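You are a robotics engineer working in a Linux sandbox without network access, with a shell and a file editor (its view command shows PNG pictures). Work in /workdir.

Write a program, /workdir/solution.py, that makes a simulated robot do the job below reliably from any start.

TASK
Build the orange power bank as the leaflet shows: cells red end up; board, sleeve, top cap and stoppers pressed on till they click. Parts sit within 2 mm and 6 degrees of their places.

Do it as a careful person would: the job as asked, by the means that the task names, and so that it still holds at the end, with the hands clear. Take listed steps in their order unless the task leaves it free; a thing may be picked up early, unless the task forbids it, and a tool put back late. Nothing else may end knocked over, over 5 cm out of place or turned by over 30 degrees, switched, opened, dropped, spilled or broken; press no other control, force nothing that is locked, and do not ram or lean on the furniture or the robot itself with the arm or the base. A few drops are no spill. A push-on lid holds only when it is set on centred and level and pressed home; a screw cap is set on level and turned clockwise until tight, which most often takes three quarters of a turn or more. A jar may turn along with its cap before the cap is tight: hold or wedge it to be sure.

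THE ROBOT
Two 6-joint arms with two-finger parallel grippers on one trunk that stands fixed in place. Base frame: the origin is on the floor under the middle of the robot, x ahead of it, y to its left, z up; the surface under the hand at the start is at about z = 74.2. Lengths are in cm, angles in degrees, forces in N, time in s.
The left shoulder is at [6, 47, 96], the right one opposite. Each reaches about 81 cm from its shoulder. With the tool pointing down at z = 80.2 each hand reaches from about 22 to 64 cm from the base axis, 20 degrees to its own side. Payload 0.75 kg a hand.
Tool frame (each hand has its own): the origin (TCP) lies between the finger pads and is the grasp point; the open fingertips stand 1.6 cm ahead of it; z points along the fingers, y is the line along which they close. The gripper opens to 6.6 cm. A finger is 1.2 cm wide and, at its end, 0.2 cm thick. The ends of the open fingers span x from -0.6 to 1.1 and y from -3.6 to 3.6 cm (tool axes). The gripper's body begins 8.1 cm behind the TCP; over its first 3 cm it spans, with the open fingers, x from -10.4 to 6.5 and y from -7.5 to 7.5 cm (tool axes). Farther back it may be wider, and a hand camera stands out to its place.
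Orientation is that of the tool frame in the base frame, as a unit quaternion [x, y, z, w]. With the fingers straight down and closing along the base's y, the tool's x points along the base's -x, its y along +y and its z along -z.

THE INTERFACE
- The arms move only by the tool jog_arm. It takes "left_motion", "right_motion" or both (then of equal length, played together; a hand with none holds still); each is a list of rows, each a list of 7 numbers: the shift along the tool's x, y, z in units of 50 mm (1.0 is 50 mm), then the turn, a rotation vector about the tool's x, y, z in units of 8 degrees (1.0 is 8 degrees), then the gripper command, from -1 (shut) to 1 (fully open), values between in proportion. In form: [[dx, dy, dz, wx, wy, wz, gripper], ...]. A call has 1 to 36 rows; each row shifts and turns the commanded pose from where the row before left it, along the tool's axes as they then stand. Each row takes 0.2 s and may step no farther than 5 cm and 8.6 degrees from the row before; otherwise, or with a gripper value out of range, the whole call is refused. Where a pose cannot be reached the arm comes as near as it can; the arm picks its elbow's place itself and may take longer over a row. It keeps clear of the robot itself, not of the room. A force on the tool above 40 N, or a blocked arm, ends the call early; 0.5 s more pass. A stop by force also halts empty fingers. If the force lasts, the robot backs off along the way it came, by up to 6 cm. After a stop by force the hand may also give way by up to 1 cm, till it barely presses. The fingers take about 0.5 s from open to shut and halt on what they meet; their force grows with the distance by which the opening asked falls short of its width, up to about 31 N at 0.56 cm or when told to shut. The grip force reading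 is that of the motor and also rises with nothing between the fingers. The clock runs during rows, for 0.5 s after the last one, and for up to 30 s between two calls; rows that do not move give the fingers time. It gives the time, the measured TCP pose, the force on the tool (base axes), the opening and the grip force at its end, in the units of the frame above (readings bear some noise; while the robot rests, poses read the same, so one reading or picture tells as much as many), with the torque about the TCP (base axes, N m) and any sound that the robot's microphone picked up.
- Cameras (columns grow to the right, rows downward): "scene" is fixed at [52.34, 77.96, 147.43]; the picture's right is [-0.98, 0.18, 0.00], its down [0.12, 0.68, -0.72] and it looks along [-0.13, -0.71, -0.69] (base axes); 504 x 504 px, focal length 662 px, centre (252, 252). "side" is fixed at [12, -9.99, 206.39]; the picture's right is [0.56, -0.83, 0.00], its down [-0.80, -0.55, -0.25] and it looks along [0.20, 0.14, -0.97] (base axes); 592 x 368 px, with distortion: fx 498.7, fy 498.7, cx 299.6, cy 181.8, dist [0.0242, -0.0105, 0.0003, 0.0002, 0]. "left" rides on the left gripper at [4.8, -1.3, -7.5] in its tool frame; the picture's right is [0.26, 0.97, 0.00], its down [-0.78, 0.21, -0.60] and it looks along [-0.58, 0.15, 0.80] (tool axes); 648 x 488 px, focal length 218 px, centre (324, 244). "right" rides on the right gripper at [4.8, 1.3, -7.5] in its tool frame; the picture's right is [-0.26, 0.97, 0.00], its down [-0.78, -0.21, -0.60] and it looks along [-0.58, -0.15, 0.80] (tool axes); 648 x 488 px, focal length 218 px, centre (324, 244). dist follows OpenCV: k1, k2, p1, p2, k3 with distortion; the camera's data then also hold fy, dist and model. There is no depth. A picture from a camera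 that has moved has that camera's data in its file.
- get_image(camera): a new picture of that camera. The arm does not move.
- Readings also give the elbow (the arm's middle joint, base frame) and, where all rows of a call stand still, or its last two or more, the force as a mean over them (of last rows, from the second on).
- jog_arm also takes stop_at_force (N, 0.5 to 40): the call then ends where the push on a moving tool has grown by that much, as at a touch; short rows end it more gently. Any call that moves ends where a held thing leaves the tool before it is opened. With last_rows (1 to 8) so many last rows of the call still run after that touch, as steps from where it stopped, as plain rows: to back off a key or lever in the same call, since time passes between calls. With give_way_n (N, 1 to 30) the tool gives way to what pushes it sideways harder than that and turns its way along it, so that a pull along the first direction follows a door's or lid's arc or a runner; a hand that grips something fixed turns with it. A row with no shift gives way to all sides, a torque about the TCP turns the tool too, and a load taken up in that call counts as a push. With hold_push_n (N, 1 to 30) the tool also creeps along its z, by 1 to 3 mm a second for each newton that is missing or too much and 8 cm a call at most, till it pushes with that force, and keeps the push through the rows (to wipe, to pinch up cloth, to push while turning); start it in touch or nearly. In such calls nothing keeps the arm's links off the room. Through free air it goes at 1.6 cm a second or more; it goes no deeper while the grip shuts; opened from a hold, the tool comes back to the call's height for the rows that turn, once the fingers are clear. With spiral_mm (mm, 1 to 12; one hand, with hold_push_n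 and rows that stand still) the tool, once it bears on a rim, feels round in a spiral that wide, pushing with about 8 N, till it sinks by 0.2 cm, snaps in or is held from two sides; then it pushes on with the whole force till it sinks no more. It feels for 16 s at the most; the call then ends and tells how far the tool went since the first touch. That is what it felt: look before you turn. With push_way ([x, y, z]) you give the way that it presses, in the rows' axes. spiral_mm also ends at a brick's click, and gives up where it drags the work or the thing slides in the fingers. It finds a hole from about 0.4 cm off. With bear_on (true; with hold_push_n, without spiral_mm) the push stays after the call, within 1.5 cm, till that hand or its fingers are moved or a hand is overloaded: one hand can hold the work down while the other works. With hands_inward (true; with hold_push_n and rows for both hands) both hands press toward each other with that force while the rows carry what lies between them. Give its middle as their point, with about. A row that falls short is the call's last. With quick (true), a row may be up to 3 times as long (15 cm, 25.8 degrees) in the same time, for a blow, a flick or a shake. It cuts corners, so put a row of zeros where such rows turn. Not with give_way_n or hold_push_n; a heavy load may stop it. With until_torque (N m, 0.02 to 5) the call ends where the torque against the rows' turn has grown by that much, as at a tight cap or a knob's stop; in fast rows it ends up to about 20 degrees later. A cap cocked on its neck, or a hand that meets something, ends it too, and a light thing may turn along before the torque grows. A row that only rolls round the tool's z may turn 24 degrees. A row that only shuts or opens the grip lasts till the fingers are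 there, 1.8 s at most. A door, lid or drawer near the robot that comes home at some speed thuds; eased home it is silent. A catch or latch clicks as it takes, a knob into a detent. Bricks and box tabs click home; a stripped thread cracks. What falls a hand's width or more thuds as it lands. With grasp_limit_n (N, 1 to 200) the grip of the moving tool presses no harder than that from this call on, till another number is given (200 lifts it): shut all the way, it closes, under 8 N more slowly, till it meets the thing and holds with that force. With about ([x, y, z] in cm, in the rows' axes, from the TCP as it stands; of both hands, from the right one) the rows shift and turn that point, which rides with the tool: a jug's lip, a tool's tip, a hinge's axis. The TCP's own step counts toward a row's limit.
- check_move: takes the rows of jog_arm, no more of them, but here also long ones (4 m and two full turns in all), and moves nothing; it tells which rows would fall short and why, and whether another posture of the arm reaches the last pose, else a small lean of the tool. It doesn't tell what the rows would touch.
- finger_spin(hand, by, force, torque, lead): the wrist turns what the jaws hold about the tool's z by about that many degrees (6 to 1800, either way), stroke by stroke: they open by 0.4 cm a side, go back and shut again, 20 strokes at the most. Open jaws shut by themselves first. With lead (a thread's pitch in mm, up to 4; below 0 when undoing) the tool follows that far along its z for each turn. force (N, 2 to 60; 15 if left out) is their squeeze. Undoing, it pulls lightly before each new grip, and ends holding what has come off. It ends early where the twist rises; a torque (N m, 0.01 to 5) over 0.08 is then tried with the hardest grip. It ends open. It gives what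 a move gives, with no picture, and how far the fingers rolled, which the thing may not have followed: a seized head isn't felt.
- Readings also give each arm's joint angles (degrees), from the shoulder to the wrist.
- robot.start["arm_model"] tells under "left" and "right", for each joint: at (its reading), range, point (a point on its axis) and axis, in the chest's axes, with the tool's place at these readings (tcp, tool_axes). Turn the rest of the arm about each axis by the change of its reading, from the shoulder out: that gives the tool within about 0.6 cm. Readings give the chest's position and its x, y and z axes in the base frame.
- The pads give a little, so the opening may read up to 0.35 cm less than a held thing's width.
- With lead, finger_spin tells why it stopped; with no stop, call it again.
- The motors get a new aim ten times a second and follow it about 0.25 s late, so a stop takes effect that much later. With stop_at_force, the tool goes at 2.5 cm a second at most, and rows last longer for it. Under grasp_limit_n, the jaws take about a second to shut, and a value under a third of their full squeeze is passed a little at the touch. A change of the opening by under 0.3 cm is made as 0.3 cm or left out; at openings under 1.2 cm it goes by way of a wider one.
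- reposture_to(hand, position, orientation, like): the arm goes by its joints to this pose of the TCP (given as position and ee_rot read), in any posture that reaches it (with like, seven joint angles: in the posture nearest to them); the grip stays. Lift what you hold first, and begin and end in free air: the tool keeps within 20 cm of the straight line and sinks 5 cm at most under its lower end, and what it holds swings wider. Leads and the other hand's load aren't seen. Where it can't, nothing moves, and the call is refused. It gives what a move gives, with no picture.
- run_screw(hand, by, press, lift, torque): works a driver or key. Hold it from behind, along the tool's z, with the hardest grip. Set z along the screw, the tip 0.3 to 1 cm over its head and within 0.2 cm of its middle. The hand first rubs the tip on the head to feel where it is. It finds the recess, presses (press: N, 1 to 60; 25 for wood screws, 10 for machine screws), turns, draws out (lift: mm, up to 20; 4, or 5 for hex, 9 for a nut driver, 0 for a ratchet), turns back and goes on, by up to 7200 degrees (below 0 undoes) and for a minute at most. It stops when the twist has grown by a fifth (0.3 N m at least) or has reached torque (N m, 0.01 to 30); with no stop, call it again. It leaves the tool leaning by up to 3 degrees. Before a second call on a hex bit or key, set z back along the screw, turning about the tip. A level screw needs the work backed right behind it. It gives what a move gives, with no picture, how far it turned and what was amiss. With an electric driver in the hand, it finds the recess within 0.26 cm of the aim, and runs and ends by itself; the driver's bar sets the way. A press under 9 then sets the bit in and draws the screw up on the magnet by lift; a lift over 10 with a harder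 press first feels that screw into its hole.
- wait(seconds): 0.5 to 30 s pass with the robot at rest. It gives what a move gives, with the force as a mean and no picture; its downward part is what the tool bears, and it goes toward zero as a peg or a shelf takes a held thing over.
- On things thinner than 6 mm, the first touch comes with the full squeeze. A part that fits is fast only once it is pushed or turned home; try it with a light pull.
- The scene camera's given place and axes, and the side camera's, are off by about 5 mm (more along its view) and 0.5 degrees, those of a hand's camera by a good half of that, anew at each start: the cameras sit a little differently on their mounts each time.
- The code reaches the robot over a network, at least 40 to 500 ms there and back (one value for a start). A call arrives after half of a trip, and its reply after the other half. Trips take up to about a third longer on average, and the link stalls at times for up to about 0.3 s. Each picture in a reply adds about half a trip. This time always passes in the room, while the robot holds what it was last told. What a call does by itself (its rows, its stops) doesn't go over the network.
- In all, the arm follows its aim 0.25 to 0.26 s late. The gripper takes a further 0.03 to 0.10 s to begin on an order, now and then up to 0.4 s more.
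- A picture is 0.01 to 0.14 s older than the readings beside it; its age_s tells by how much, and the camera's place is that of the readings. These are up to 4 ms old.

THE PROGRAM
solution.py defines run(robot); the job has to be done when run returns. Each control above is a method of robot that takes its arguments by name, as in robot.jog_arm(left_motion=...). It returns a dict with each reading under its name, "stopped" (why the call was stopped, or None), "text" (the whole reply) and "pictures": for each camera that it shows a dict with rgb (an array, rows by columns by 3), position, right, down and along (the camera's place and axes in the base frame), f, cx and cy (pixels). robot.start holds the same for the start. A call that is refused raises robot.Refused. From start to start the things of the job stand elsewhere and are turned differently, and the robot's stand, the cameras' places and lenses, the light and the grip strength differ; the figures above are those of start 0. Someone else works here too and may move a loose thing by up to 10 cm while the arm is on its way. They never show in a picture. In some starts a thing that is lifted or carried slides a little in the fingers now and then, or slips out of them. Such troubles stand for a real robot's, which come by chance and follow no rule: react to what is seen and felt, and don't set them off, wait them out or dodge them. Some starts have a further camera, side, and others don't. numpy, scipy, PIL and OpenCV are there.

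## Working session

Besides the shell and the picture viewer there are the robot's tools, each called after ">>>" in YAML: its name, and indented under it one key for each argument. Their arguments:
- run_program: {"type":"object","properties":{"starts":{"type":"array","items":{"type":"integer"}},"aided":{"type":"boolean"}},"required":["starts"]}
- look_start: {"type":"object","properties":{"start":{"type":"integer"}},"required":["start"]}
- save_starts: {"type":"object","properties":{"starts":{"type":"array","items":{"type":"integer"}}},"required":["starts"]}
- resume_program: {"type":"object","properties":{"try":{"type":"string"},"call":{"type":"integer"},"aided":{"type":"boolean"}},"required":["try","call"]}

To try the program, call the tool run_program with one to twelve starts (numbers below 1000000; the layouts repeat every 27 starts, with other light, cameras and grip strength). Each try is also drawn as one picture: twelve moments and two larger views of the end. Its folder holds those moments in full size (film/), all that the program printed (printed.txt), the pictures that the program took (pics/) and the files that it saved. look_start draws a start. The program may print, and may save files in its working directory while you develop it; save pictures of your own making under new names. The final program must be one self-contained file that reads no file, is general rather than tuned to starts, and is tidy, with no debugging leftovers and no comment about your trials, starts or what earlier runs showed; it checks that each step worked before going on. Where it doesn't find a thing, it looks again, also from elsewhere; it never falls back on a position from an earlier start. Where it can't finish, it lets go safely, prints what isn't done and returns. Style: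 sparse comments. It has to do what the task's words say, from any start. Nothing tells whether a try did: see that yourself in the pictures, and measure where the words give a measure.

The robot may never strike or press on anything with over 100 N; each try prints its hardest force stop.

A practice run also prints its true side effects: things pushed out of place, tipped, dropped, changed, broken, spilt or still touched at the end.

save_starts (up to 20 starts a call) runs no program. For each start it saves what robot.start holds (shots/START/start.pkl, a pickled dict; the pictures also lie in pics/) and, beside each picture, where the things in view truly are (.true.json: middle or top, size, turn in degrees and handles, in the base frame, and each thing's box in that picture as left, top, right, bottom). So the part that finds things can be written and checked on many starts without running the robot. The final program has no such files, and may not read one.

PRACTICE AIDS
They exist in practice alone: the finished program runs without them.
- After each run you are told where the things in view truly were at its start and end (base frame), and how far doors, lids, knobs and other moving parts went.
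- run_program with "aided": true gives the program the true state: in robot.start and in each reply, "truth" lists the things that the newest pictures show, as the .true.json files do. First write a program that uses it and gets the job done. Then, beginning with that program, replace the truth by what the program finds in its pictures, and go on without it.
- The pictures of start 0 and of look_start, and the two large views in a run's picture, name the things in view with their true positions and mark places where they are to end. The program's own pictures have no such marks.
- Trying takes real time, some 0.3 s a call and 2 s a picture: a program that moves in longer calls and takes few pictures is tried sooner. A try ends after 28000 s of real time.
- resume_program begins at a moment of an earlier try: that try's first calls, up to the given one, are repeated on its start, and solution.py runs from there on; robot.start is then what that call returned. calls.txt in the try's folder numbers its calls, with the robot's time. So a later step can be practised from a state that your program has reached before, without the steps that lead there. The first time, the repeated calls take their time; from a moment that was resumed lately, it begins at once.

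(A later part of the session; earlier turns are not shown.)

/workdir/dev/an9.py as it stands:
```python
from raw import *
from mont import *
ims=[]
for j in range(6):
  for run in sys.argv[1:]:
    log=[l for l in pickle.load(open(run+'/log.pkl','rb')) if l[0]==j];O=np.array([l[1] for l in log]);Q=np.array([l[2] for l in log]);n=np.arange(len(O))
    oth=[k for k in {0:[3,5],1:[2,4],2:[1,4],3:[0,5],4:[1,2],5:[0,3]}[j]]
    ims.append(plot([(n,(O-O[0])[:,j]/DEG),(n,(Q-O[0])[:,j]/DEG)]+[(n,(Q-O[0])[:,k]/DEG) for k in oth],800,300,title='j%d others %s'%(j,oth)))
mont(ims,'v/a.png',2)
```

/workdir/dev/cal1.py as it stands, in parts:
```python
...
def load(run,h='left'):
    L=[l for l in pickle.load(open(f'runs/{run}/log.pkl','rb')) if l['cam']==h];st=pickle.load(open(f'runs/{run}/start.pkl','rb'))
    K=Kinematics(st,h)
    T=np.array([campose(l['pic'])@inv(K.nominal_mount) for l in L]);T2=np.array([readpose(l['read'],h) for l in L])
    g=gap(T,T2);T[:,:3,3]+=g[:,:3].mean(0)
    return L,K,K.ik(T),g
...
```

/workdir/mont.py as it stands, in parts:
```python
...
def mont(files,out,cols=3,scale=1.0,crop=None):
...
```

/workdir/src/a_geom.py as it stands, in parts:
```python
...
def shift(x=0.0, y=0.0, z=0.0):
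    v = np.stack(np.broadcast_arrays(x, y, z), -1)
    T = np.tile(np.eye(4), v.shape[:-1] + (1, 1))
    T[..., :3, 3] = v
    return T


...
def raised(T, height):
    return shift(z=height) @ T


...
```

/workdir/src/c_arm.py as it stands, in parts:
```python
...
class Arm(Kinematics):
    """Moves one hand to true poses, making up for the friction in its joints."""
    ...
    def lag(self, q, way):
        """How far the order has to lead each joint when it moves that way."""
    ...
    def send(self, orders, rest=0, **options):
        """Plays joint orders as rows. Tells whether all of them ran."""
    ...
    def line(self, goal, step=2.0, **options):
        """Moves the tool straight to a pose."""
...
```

View /workdir/v/a.png

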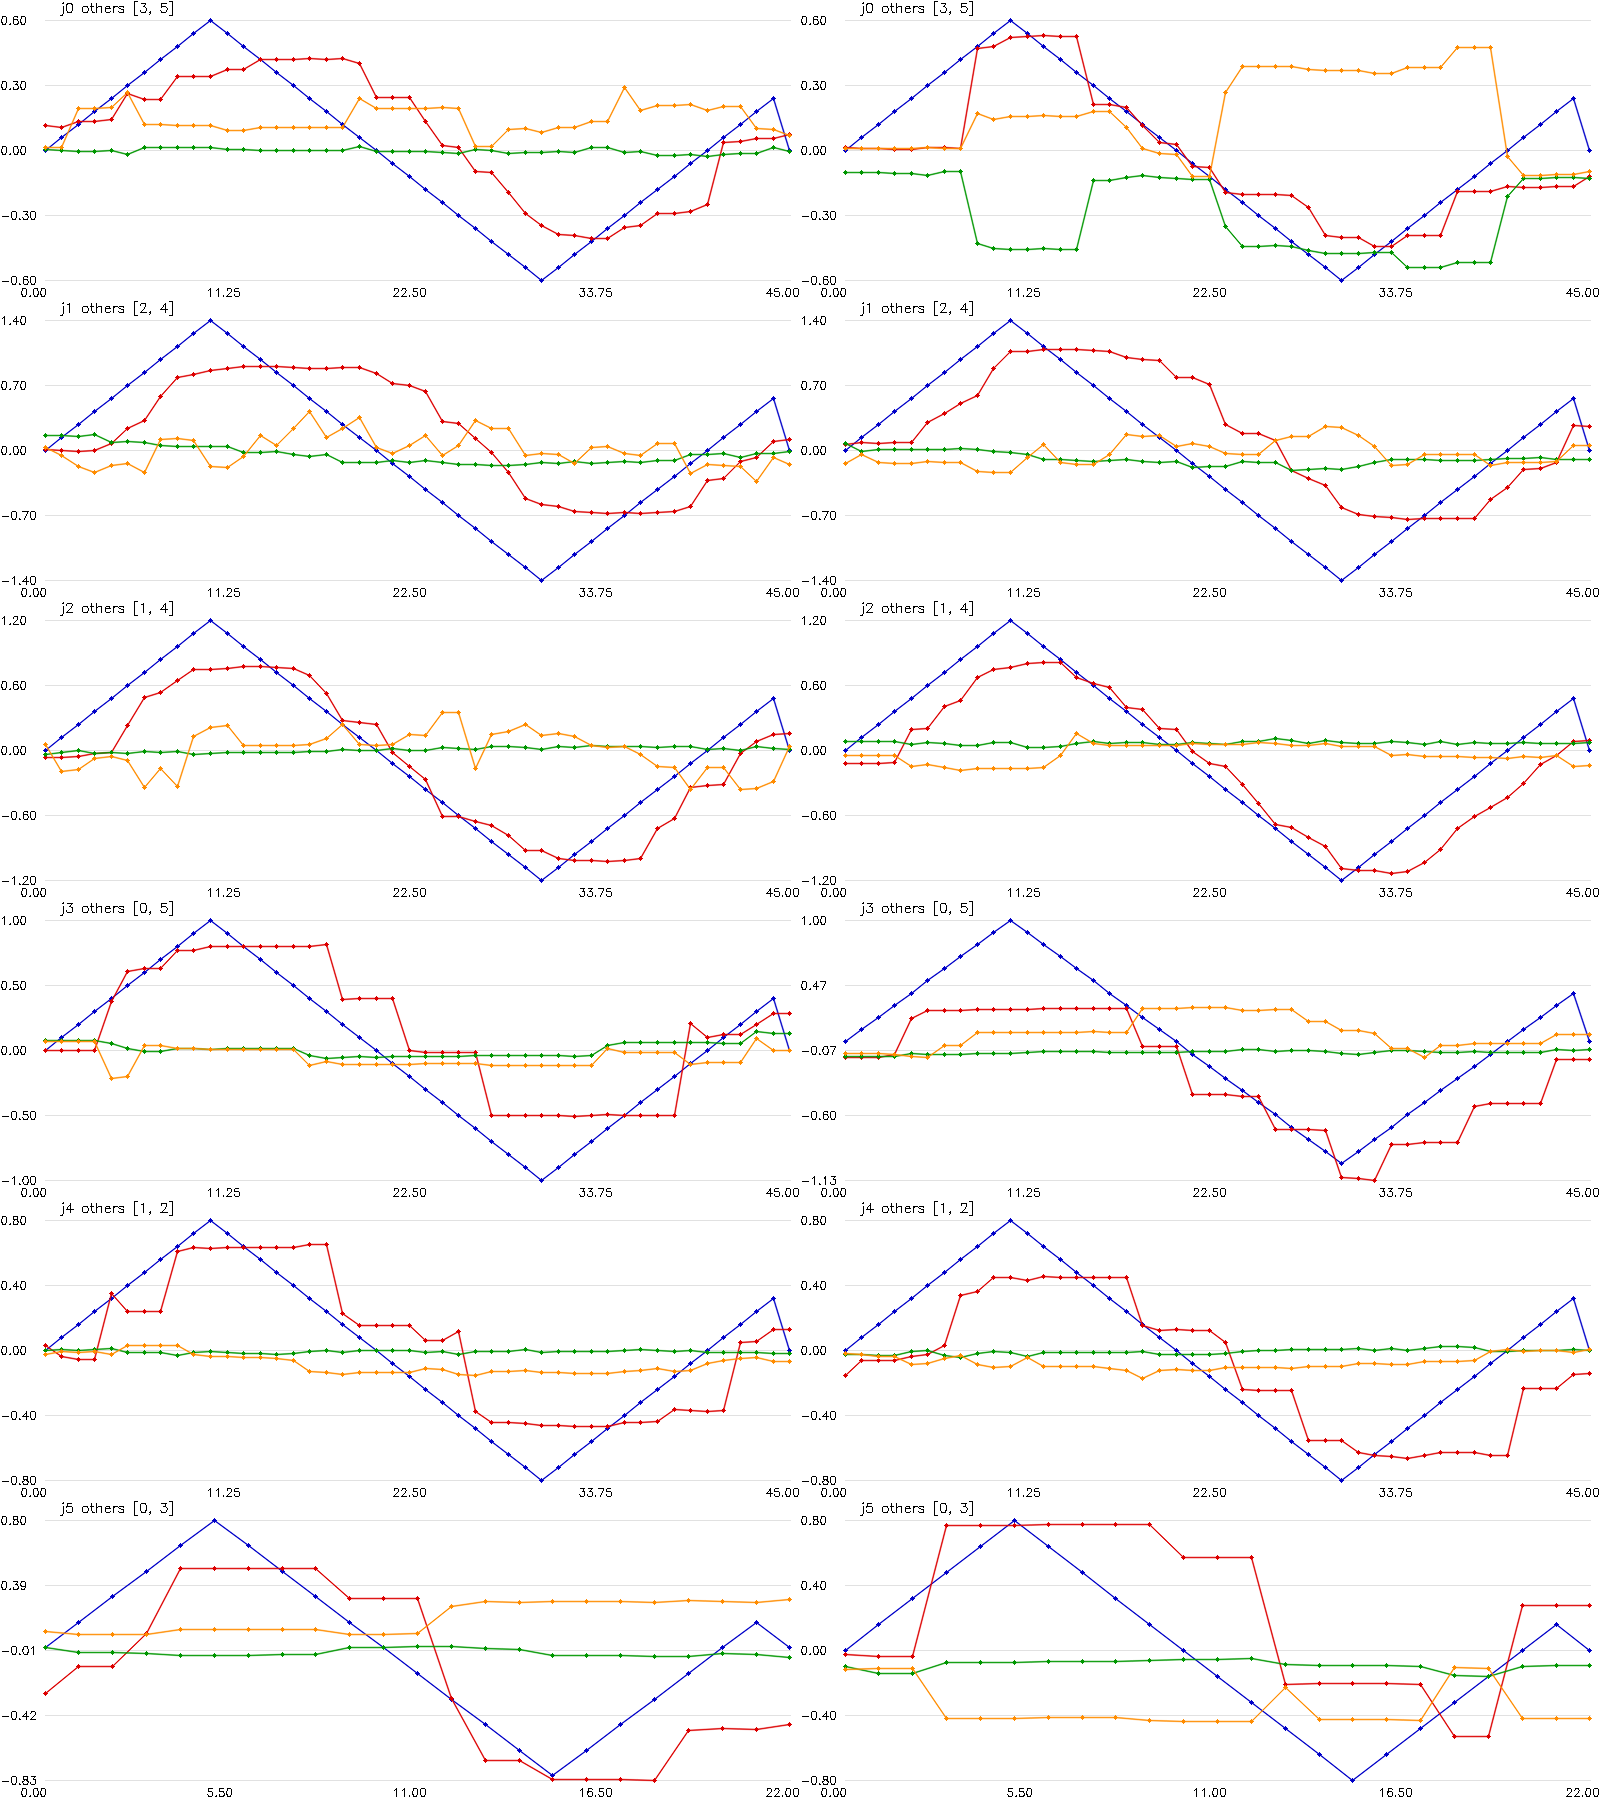

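```bash
cd /workdir; cat > solution.py <<'EOF'
import sys; sys.path.insert(0,'/workdir/dev')
from raw import *
from c_arm import *
def run(robot):
    mode=int(os.getcwd().split('start')[-1])
    L=Arm(robot,'left');R=Arm(robot,'right')
    R.line(shift(20,-25,108)@DOWN,4)
    T=shift(34,26,86)@DOWN
    L.line(raised(T,4),3);L.line(T,1)
    o0=L.q+L.lag(L.q,np.zeros(6));log=[];e=np.eye(6)*DEG
    for j,amp,st in ((0,.6,.06),(3,1,.1),(4,.8,.08),(5,.8,.16),(2,1.2,.12),(1,1.4,.14)):
        n=round(amp/st)
        for k in list(range(0,n))+list(range(n,-n,-1))+list(range(-n,n//2))+[0]:
            o=o0+e[j]*k*st
            if mode==0: L.send(np.array([o+3*e[5],o]))
            elif mode==13: L.send(np.array([o+4*e[5],o-3*e[5],o+2*e[5],o]))
            elif mode==8: L.send(np.array([o+.8*e[2]-.8*e[1],o]))
            else: L.send(o[None],rest=4)
            log.append((j,o,L.q,L.force,L.reply['left_ft_torque']))
    pickle.dump((log),open('log.pkl','wb'))
EOF
```

```text
(no output)
```

>>> run_program:
  starts: [0,13,8,1]
  aided: true

```text
start 0: the program ran to its end; ended at 330 s after 256 calls; force stops 0; side effects: none; picture: runs/013_start0/film.png
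truly, at the start (base frame, cm): cell carrier middle [31.9, -4.6, 75.4], turned 33.0 degrees; lithium cell middle [55.4, 36.9, 77.4], turned 174.0 degrees; lithium cell middle [55.4, 26.2, 77.4], turned 161.0 degrees; lithium cell middle [55.2, 20.1, 77.4], turned 93.0 degrees; lithium cell middle [46.3, 39.5, 77.4], turned 140.0 degrees; lithium cell middle [30.8, 27.9, 77.4], turned 52.0 degrees; lithium cell middle [42.0, 20.9, 77.4], turned -39.0 degrees; contact frame middle [50.4, -1.7, 74.8], turned -148.0 degrees; charger board middle [28.3, 10.7, 75.5], turned -25.0 degrees; case sleeve middle [54.3, 9.3, 76.8], turned 95.0 degrees; top cap middle [42.5, 9.8, 74.7], turned 162.0 degrees; dust stopper middle [41.7, -3.8, 74.8], turned 25.0 degrees; dust stopper middle [56.0, 16.1, 74.8], turned -92.0 degrees; upper cover middle [28.5, -14.0, 74.7], turned -90.0 degrees; back shell middle [45.5, -14.5, 75.1], turned -90.0 degrees; flex cable middle [40.0, -24.0, 74.8], turned -90.0 degrees
truly, at the end (base frame, cm): cell carrier middle [31.9, -4.6, 75.4], turned 33.0 degrees; lithium cell middle [55.4, 36.9, 77.4], turned 174.0 degrees; lithium cell middle [55.4, 26.2, 77.4], turned 161.0 degrees; lithium cell middle [55.2, 20.1, 77.4], turned 93.0 degrees; lithium cell middle [46.3, 39.5, 77.4], turned 140.0 degrees; lithium cell middle [30.8, 27.9, 77.4], turned 52.0 degrees; lithium cell middle [42.0, 20.9, 77.4], turned -39.0 degrees; contact frame middle [50.4, -1.7, 74.8], turned -148.0 degrees; charger board middle [28.3, 10.7, 75.5], turned -25.0 degrees; case sleeve middle [54.3, 9.3, 76.8], turned 95.0 degrees; top cap middle [42.5, 9.8, 74.7], turned 162.0 degrees; dust stopper middle [41.7, -3.8, 74.8], turned 25.0 degrees; dust stopper middle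 [56.0, 16.1, 74.8], turned -92.0 degrees; lower cover middle [28.5, -24.0, 74.7], turned -90.0 degrees; camera window middle [28.0, -31.0, 75.1], turned -90.0 degrees; speaker box middle [28.5, -37.0, 75.2], turned -90.0 degrees

start 13: the program ran to its end; ended at 454 s after 256 calls; force stops 0; side effects: none; picture: runs/013_start13/film.png
truly, at the start (base frame, cm): cell carrier middle [50.1, 12.2, 75.4], turned 14.0 degrees; lithium cell middle [47.0, 34.5, 77.4], turned -90.0 degrees; lithium cell middle [57.0, 28.9, 77.4], turned 108.0 degrees; lithium cell middle [43.3, 18.7, 77.4], turned -133.0 degrees; lithium cell middle [38.0, 37.1, 77.4], turned 179.0 degrees; lithium cell middle [35.8, 32.9, 77.4], turned 71.0 degrees; lithium cell middle [37.7, 21.6, 77.4], turned 87.0 degrees; contact frame middle [42.0, -0.1, 74.8], turned -103.0 degrees; charger board middle [30.6, -2.7, 75.4], turned -50.0 degrees; case sleeve middle [58.1, -2.3, 76.8], turned 61.0 degrees; top cap middle [29.0, 32.3, 74.7], turned -103.0 degrees; dust stopper middle [48.1, 2.1, 74.8], turned 65.0 degrees; dust stopper middle [43.1, 6.8, 74.8], turned -63.0 degrees; leaflet middle [72.3, 29.3, 87.3], turned -95.0 degrees; upper cover middle [28.5, -14.0, 74.7], turned -90.0 degrees; lower cover middle [28.5, -24.0, 74.7], turned -90.0 degrees
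truly, at the end (base frame, cm): cell carrier middle [50.1, 12.2, 75.4], turned 14.0 degrees; lithium cell middle [47.0, 34.5, 77.4], turned -90.0 degrees; lithium cell middle [57.0, 28.9, 77.4], turned 108.0 degrees; lithium cell middle [43.3, 18.7, 77.4], turned -133.0 degrees; lithium cell middle [38.0, 37.1, 77.4], turned 179.0 degrees; lithium cell middle [35.8, 32.9, 77.4], turned 71.0 degrees; lithium cell middle [37.7, 21.6, 77.4], turned 87.0 degrees; contact frame middle [42.0, -0.1, 74.8], turned -103.0 degrees; charger board middle [30.6, -2.7, 75.4], turned -50.0 degrees; case sleeve middle [58.1, -2.3, 76.8], turned 61.0 degrees; top cap middle [29.0, 32.3, 74.7], turned -103.0 degrees; dust stopper middle [48.1, 2.1, 74.8], turned 65.0 degrees; dust stopper middle [43.1, 6.8, 74.8], turned -63.0 degrees; lower cover middle [28.5, -24.0, 74.7], turned -90.0 degrees; camera window middle [28.0, -31.0, 75.1], turned -90.0 degrees; speaker box middle [28.5, -37.0, 75.2], turned -90.0 degrees

start 8: the program ran to its end; ended at 254 s after 256 calls; force stops 0; side effects: none; picture: runs/013_start8/film.png
truly, at the start (base frame, cm): cell carrier middle [50.4, 9.6, 75.4], turned -52.0 degrees; lithium cell middle [58.8, 39.6, 77.4], turned -142.0 degrees; lithium cell middle [60.2, 33.9, 77.4], turned 102.0 degrees; lithium cell middle [58.5, 22.7, 77.4], turned -37.0 degrees; lithium cell middle [50.6, 40.2, 77.4], turned -23.0 degrees; lithium cell middle [43.0, 32.2, 77.4], turned 161.0 degrees; lithium cell middle [38.7, 16.2, 77.4], turned 135.0 degrees; contact frame middle [39.6, 8.7, 74.8], turned -117.0 degrees; charger board middle [36.3, 0.1, 75.7], turned -99.0 degrees; case sleeve middle [52.7, -2.3, 76.8], turned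 -55.0 degrees; top cap middle [35.7, 37.3, 74.7], turned 149.0 degrees; dust stopper middle [29.2, 24.6, 74.8], turned 90.0 degrees; dust stopper middle [58.1, 6.2, 74.8], turned -167.0 degrees; upper cover middle [33.5, -14.0, 74.7], turned -90.0 degrees; lower cover middle [33.5, -24.0, 74.7], turned -90.0 degrees; back shell middle [50.5, -14.5, 75.1], turned -90.0 degrees
truly, at the end (base frame, cm): cell carrier middle [50.4, 9.6, 75.4], turned -52.0 degrees; lithium cell middle [58.8, 39.6, 77.4], turned -142.0 degrees; lithium cell middle [60.2, 33.9, 77.4], turned 102.0 degrees; lithium cell middle [58.5, 22.7, 77.4], turned -37.0 degrees; lithium cell middle [50.6, 40.2, 77.4], turned -23.0 degrees; lithium cell middle [43.0, 32.2, 77.4], turned 161.0 degrees; lithium cell middle [38.7, 16.2, 77.4], turned 135.0 degrees; contact frame middle [39.6, 8.7, 74.8], turned -117.0 degrees; charger board middle [36.3, 0.1, 75.7], turned -99.0 degrees; case sleeve middle [52.7, -2.3, 76.8], turned -55.0 degrees; top cap middle [35.7, 37.3, 74.7], turned 149.0 degrees; dust stopper middle [29.2, 24.6, 74.8], turned 90.0 degrees; dust stopper middle [58.1, 6.2, 74.8], turned -167.0 degrees; lower cover middle [33.5, -24.0, 74.7], turned -90.0 degrees; camera window middle [33.0, -31.0, 75.1], turned -90.0 degrees; speaker box middle [33.5, -37.0, 75.2], turned -90.0 degrees

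start 1: the program ran to its end; ended at 403 s after 256 calls; force stops 0; side effects: none; picture: runs/013_start1/film.png
truly, at the start (base frame, cm): cell carrier middle [39.0, 13.7, 75.4], turned 165.0 degrees; lithium cell middle [49.5, 37.7, 77.4], turned 157.0 degrees; lithium cell middle [50.2, 27.3, 77.4], turned 17.0 degrees; lithium cell middle [49.1, 5.8, 77.4], turned -83.0 degrees; lithium cell middle [41.7, 41.8, 77.4], turned -75.0 degrees; lithium cell middle [34.4, 39.4, 77.4], turned 136.0 degrees; lithium cell middle [36.7, 7.4, 77.4], turned -94.0 degrees; contact frame middle [43.5, -3.8, 74.8], turned 92.0 degrees; charger board middle [30.0, -5.9, 75.0], turned -165.0 degrees; case sleeve middle [53.8, 14.1, 76.8], turned -70.0 degrees; top cap middle [26.7, 6.1, 74.7], turned 161.0 degrees; dust stopper middle [37.7, 33.1, 74.8], turned 150.0 degrees; dust stopper middle [53.4, 5.8, 74.8], turned 57.0 degrees; upper cover middle [28.5, -14.0, 74.7], turned -90.0 degrees; lower cover middle [28.5, -24.0, 74.7], turned -90.0 degrees; back shell middle [45.5, -14.5, 75.1], turned -90.0 degrees
truly, at the end (base frame, cm): cell carrier middle [39.0, 13.7, 75.4], turned 165.0 degrees; lithium cell middle [49.5, 37.7, 77.4], turned 157.0 degrees; lithium cell middle [50.2, 27.3, 77.4], turned 17.0 degrees; lithium cell middle [49.1, 5.8, 77.4], turned -83.0 degrees; lithium cell middle [41.7, 41.8, 77.4], turned -75.0 degrees; lithium cell middle [34.4, 39.4, 77.4], turned 136.0 degrees; lithium cell middle [36.7, 7.4, 77.4], turned -94.0 degrees; contact frame middle [43.5, -3.8, 74.8], turned 92.0 degrees; charger board middle [30.0, -5.9, 75.0], turned -165.0 degrees; case sleeve middle [53.8, 14.1, 76.8], turned -70.0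 degrees; top cap middle [26.7, 6.1, 74.7], turned 161.0 degrees; dust stopper middle [37.7, 33.1, 74.8], turned 150.0 degrees; dust stopper middle [53.4, 5.8, 74.8], turned 57.0 degrees; lower cover middle [28.5, -24.0, 74.7], turned -90.0 degrees; camera window middle [28.0, -31.0, 75.1], turned -90.0 degrees; speaker box middle [28.5, -37.0, 75.2], turned -90.0 degrees
```

```bash
cd /workdir; sed -i "s/800,300/480,280/; s/'v\/a.png',2/'v\/a.png',len(sys.argv)-1/" dev/an9.py; python3 dev/an9.py runs/013_start{0,13,8,1}
```

```text
(no output)
```

View /workdir/v/a.png

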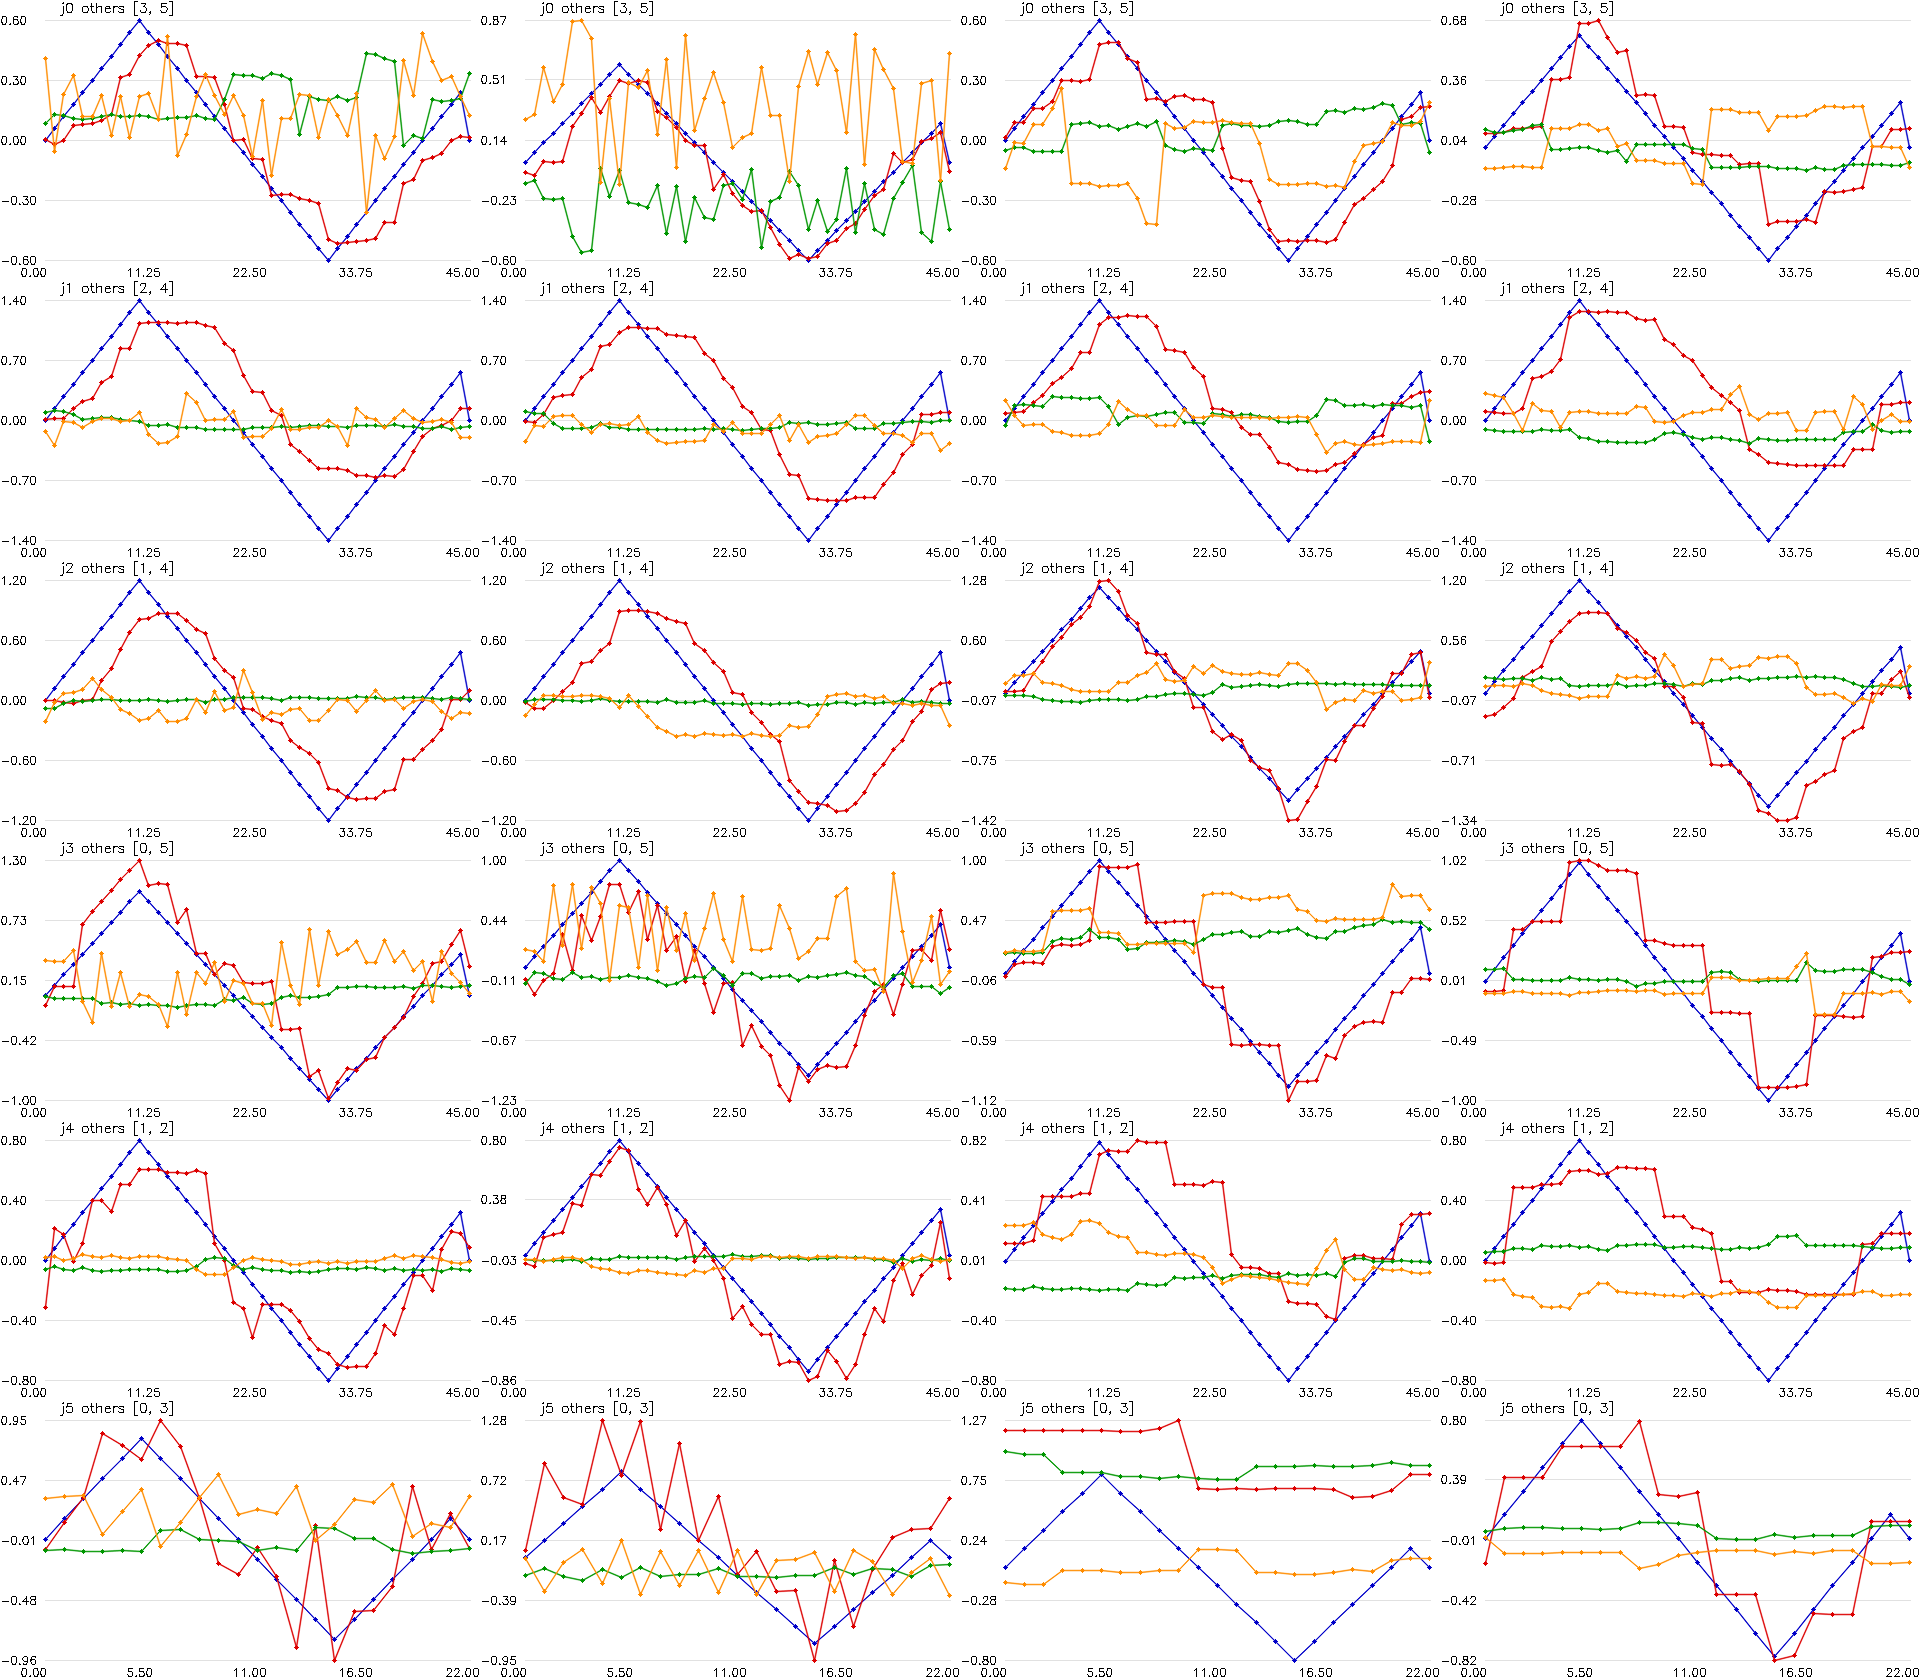

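```bash
cd /workdir; python3 - <<'EOF'
import json,glob,pickle
import numpy as np
allp={}
for s in range(27):
    T={}
    for f in glob.glob(f'shots/{s}/pics/*.true.json'):
        for t in json.load(open(f))['things']: T[(t['name'],tuple(t['centre']))]=t
    allp[s]=list(T.values())
    print(s,[(t['name'][:7],t['centre'],t['yaw']) for t in T.values() if t['name'] in('leaflet','back shell','upper cover')],sum(t['name'] in ('cell carrier','lithium cell','contact frame','charger board','case sleeve','top cap','dust stopper') for t in T.values()))
pickle.dump(allp,open('dev/truth.pkl','wb'))
print({t['name']:(t['size'],t['foot_top_z']) for s in allp for t in allp[s]})
from mont import *
mont([f'shots/{s}/pics/000_{c}.png' for s,c in ((0,'side'),(8,'side'),(0,'scene'),(13,'scene'),(22,'scene'),(4,'scene'))],'v/a.png',3,1.1)
EOF
```

```text
0 [('upper c', [28.5, -14.0, 74.7], -90.0), ('back sh', [45.5, -14.5, 75.1], -90.0)] 13
1 [('upper c', [28.5, -14.0, 74.7], -90.0), ('back sh', [45.5, -14.5, 75.1], -90.0)] 13
2 [('upper c', [33.5, -9.0, 74.7], -90.0), ('back sh', [50.5, -9.5, 75.1], -90.0)] 13
3 [('upper c', [28.5, -14.0, 74.7], -90.0), ('back sh', [45.5, -14.5, 75.1], -90.0)] 13
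4 [('upper c', [28.5, -14.0, 74.7], -90.0), ('back sh', [45.5, -14.5, 75.1], -90.0)] 13
5 [('upper c', [28.5, -14.0, 74.7], -90.0), ('back sh', [45.5, -14.5, 75.1], -90.0)] 13
6 [('upper c', [33.5, -14.0, 74.7], -90.0), ('back sh', [50.5, -14.5, 75.1], -90.0)] 13
7 [('upper c', [28.5, -14.0, 74.7], -90.0), ('back sh', [45.5, -14.5, 75.1], -90.0)] 13
8 [('upper c', [33.5, -14.0, 74.7], -90.0), ('back sh', [50.5, -14.5, 75.1], -90.0)] 13
9 [('upper c', [28.5, -14.0, 74.7], -90.0), ('back sh', [45.5, -14.5, 75.1], -90.0)] 13
10 [('upper c', [28.5, -14.0, 74.7], -90.0), ('back sh', [45.5, -14.5, 75.1], -90.0)] 13
11 [('upper c', [33.5, -9.0, 74.7], -90.0)] 13
12 [('upper c', [33.5, -9.0, 74.7], -90.0)] 13
13 [('leaflet', [72.3, 29.3, 87.3], -95.0), ('upper c', [28.5, -14.0, 74.7], -90.0)] 13
14 [('upper c', [28.5, -9.0, 74.7], -90.0), ('back sh', [45.5, -9.5, 75.1], -90.0)] 13
15 [('upper c', [23.5, -9.0, 74.7], -90.0), ('back sh', [40.5, -9.5, 75.1], -90.0)] 13
16 [('upper c', [28.5, -14.0, 74.7], -90.0), ('leaflet', [73.2, 21.9, 87.3], -89.0), ('back sh', [45.5, -14.5, 75.1], -90.0)] 13
17 [('upper c', [28.5, -14.0, 74.7], -90.0), ('back sh', [45.5, -14.5, 75.1], -90.0)] 13
18 [('upper c', [28.5, -9.0, 74.7], -90.0), ('back sh', [45.5, -9.5, 75.1], -90.0)] 13
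19 [('upper c', [28.5, -14.0, 74.7], -90.0), ('back sh', [45.5, -14.5, 75.1], -90.0)] 13
20 [('upper c', [28.5, -14.0, 74.7], -90.0), ('back sh', [45.5, -14.5, 75.1], -90.0)] 13
21 [('upper c', [28.5, -14.0, 74.7], -90.0), ('back sh', [45.5, -14.5, 75.1], -90.0)] 13
22 [('upper c', [38.5, -14.0, 74.7], -90.0), ('back sh', [55.5, -14.5, 75.1], -90.0)] 13
23 [('upper c', [28.5, -14.0, 74.7], -90.0), ('back sh', [45.5, -14.5, 75.1], -90.0)] 13
24 [('upper c', [28.5, -9.0, 74.7], -90.0), ('back sh', [45.5, -9.5, 75.1], -90.0)] 13
25 [('upper c', [28.5, -14.0, 74.7], -90.0), ('back sh', [45.5, -14.5, 75.1], -90.0)] 13
26 [('upper c', [28.5, -14.0, 74.7], -90.0), ('back sh', [45.5, -14.5, 75.1], -90.0)] 13
{'cell carrier': ([7.4, 5.2, 2.4], [74.2, 76.6]), 'lithium cell': ([1.8, 1.8, 6.5], [74.2, 80.7]), 'contact frame': ([6.9, 4.7, 1.2], [74.2, 75.4]), 'charger board': ([5.6, 3.0, 1.6], [74.2, 75.8]), 'case sleeve': ([7.4, 5.2, 8.7], [74.2, 79.4]), 'top cap': ([7.4, 5.2, 1.0], [74.2, 75.2]), 'dust stopper': ([1.0, 1.8, 1.2], [74.2, 75.4]), 'upper cover': ([4.8, 4.5, 0.6], [74.4, 75.0]), 'back shell': ([7.2, 15.6, 1.9], [74.2, 76.1]), 'flex cable': ([1.4, 10.1, 0.6], [74.5, 75.1]), 'lower cover': ([5.2, 2.4, 0.6], [74.4, 75.0]), 'camera window': ([1.9, 3.8, 0.3], [74.9, 75.2]), 'leaflet': ([42.0, 19.3, 26.5], [74.0, 100.5])}
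```

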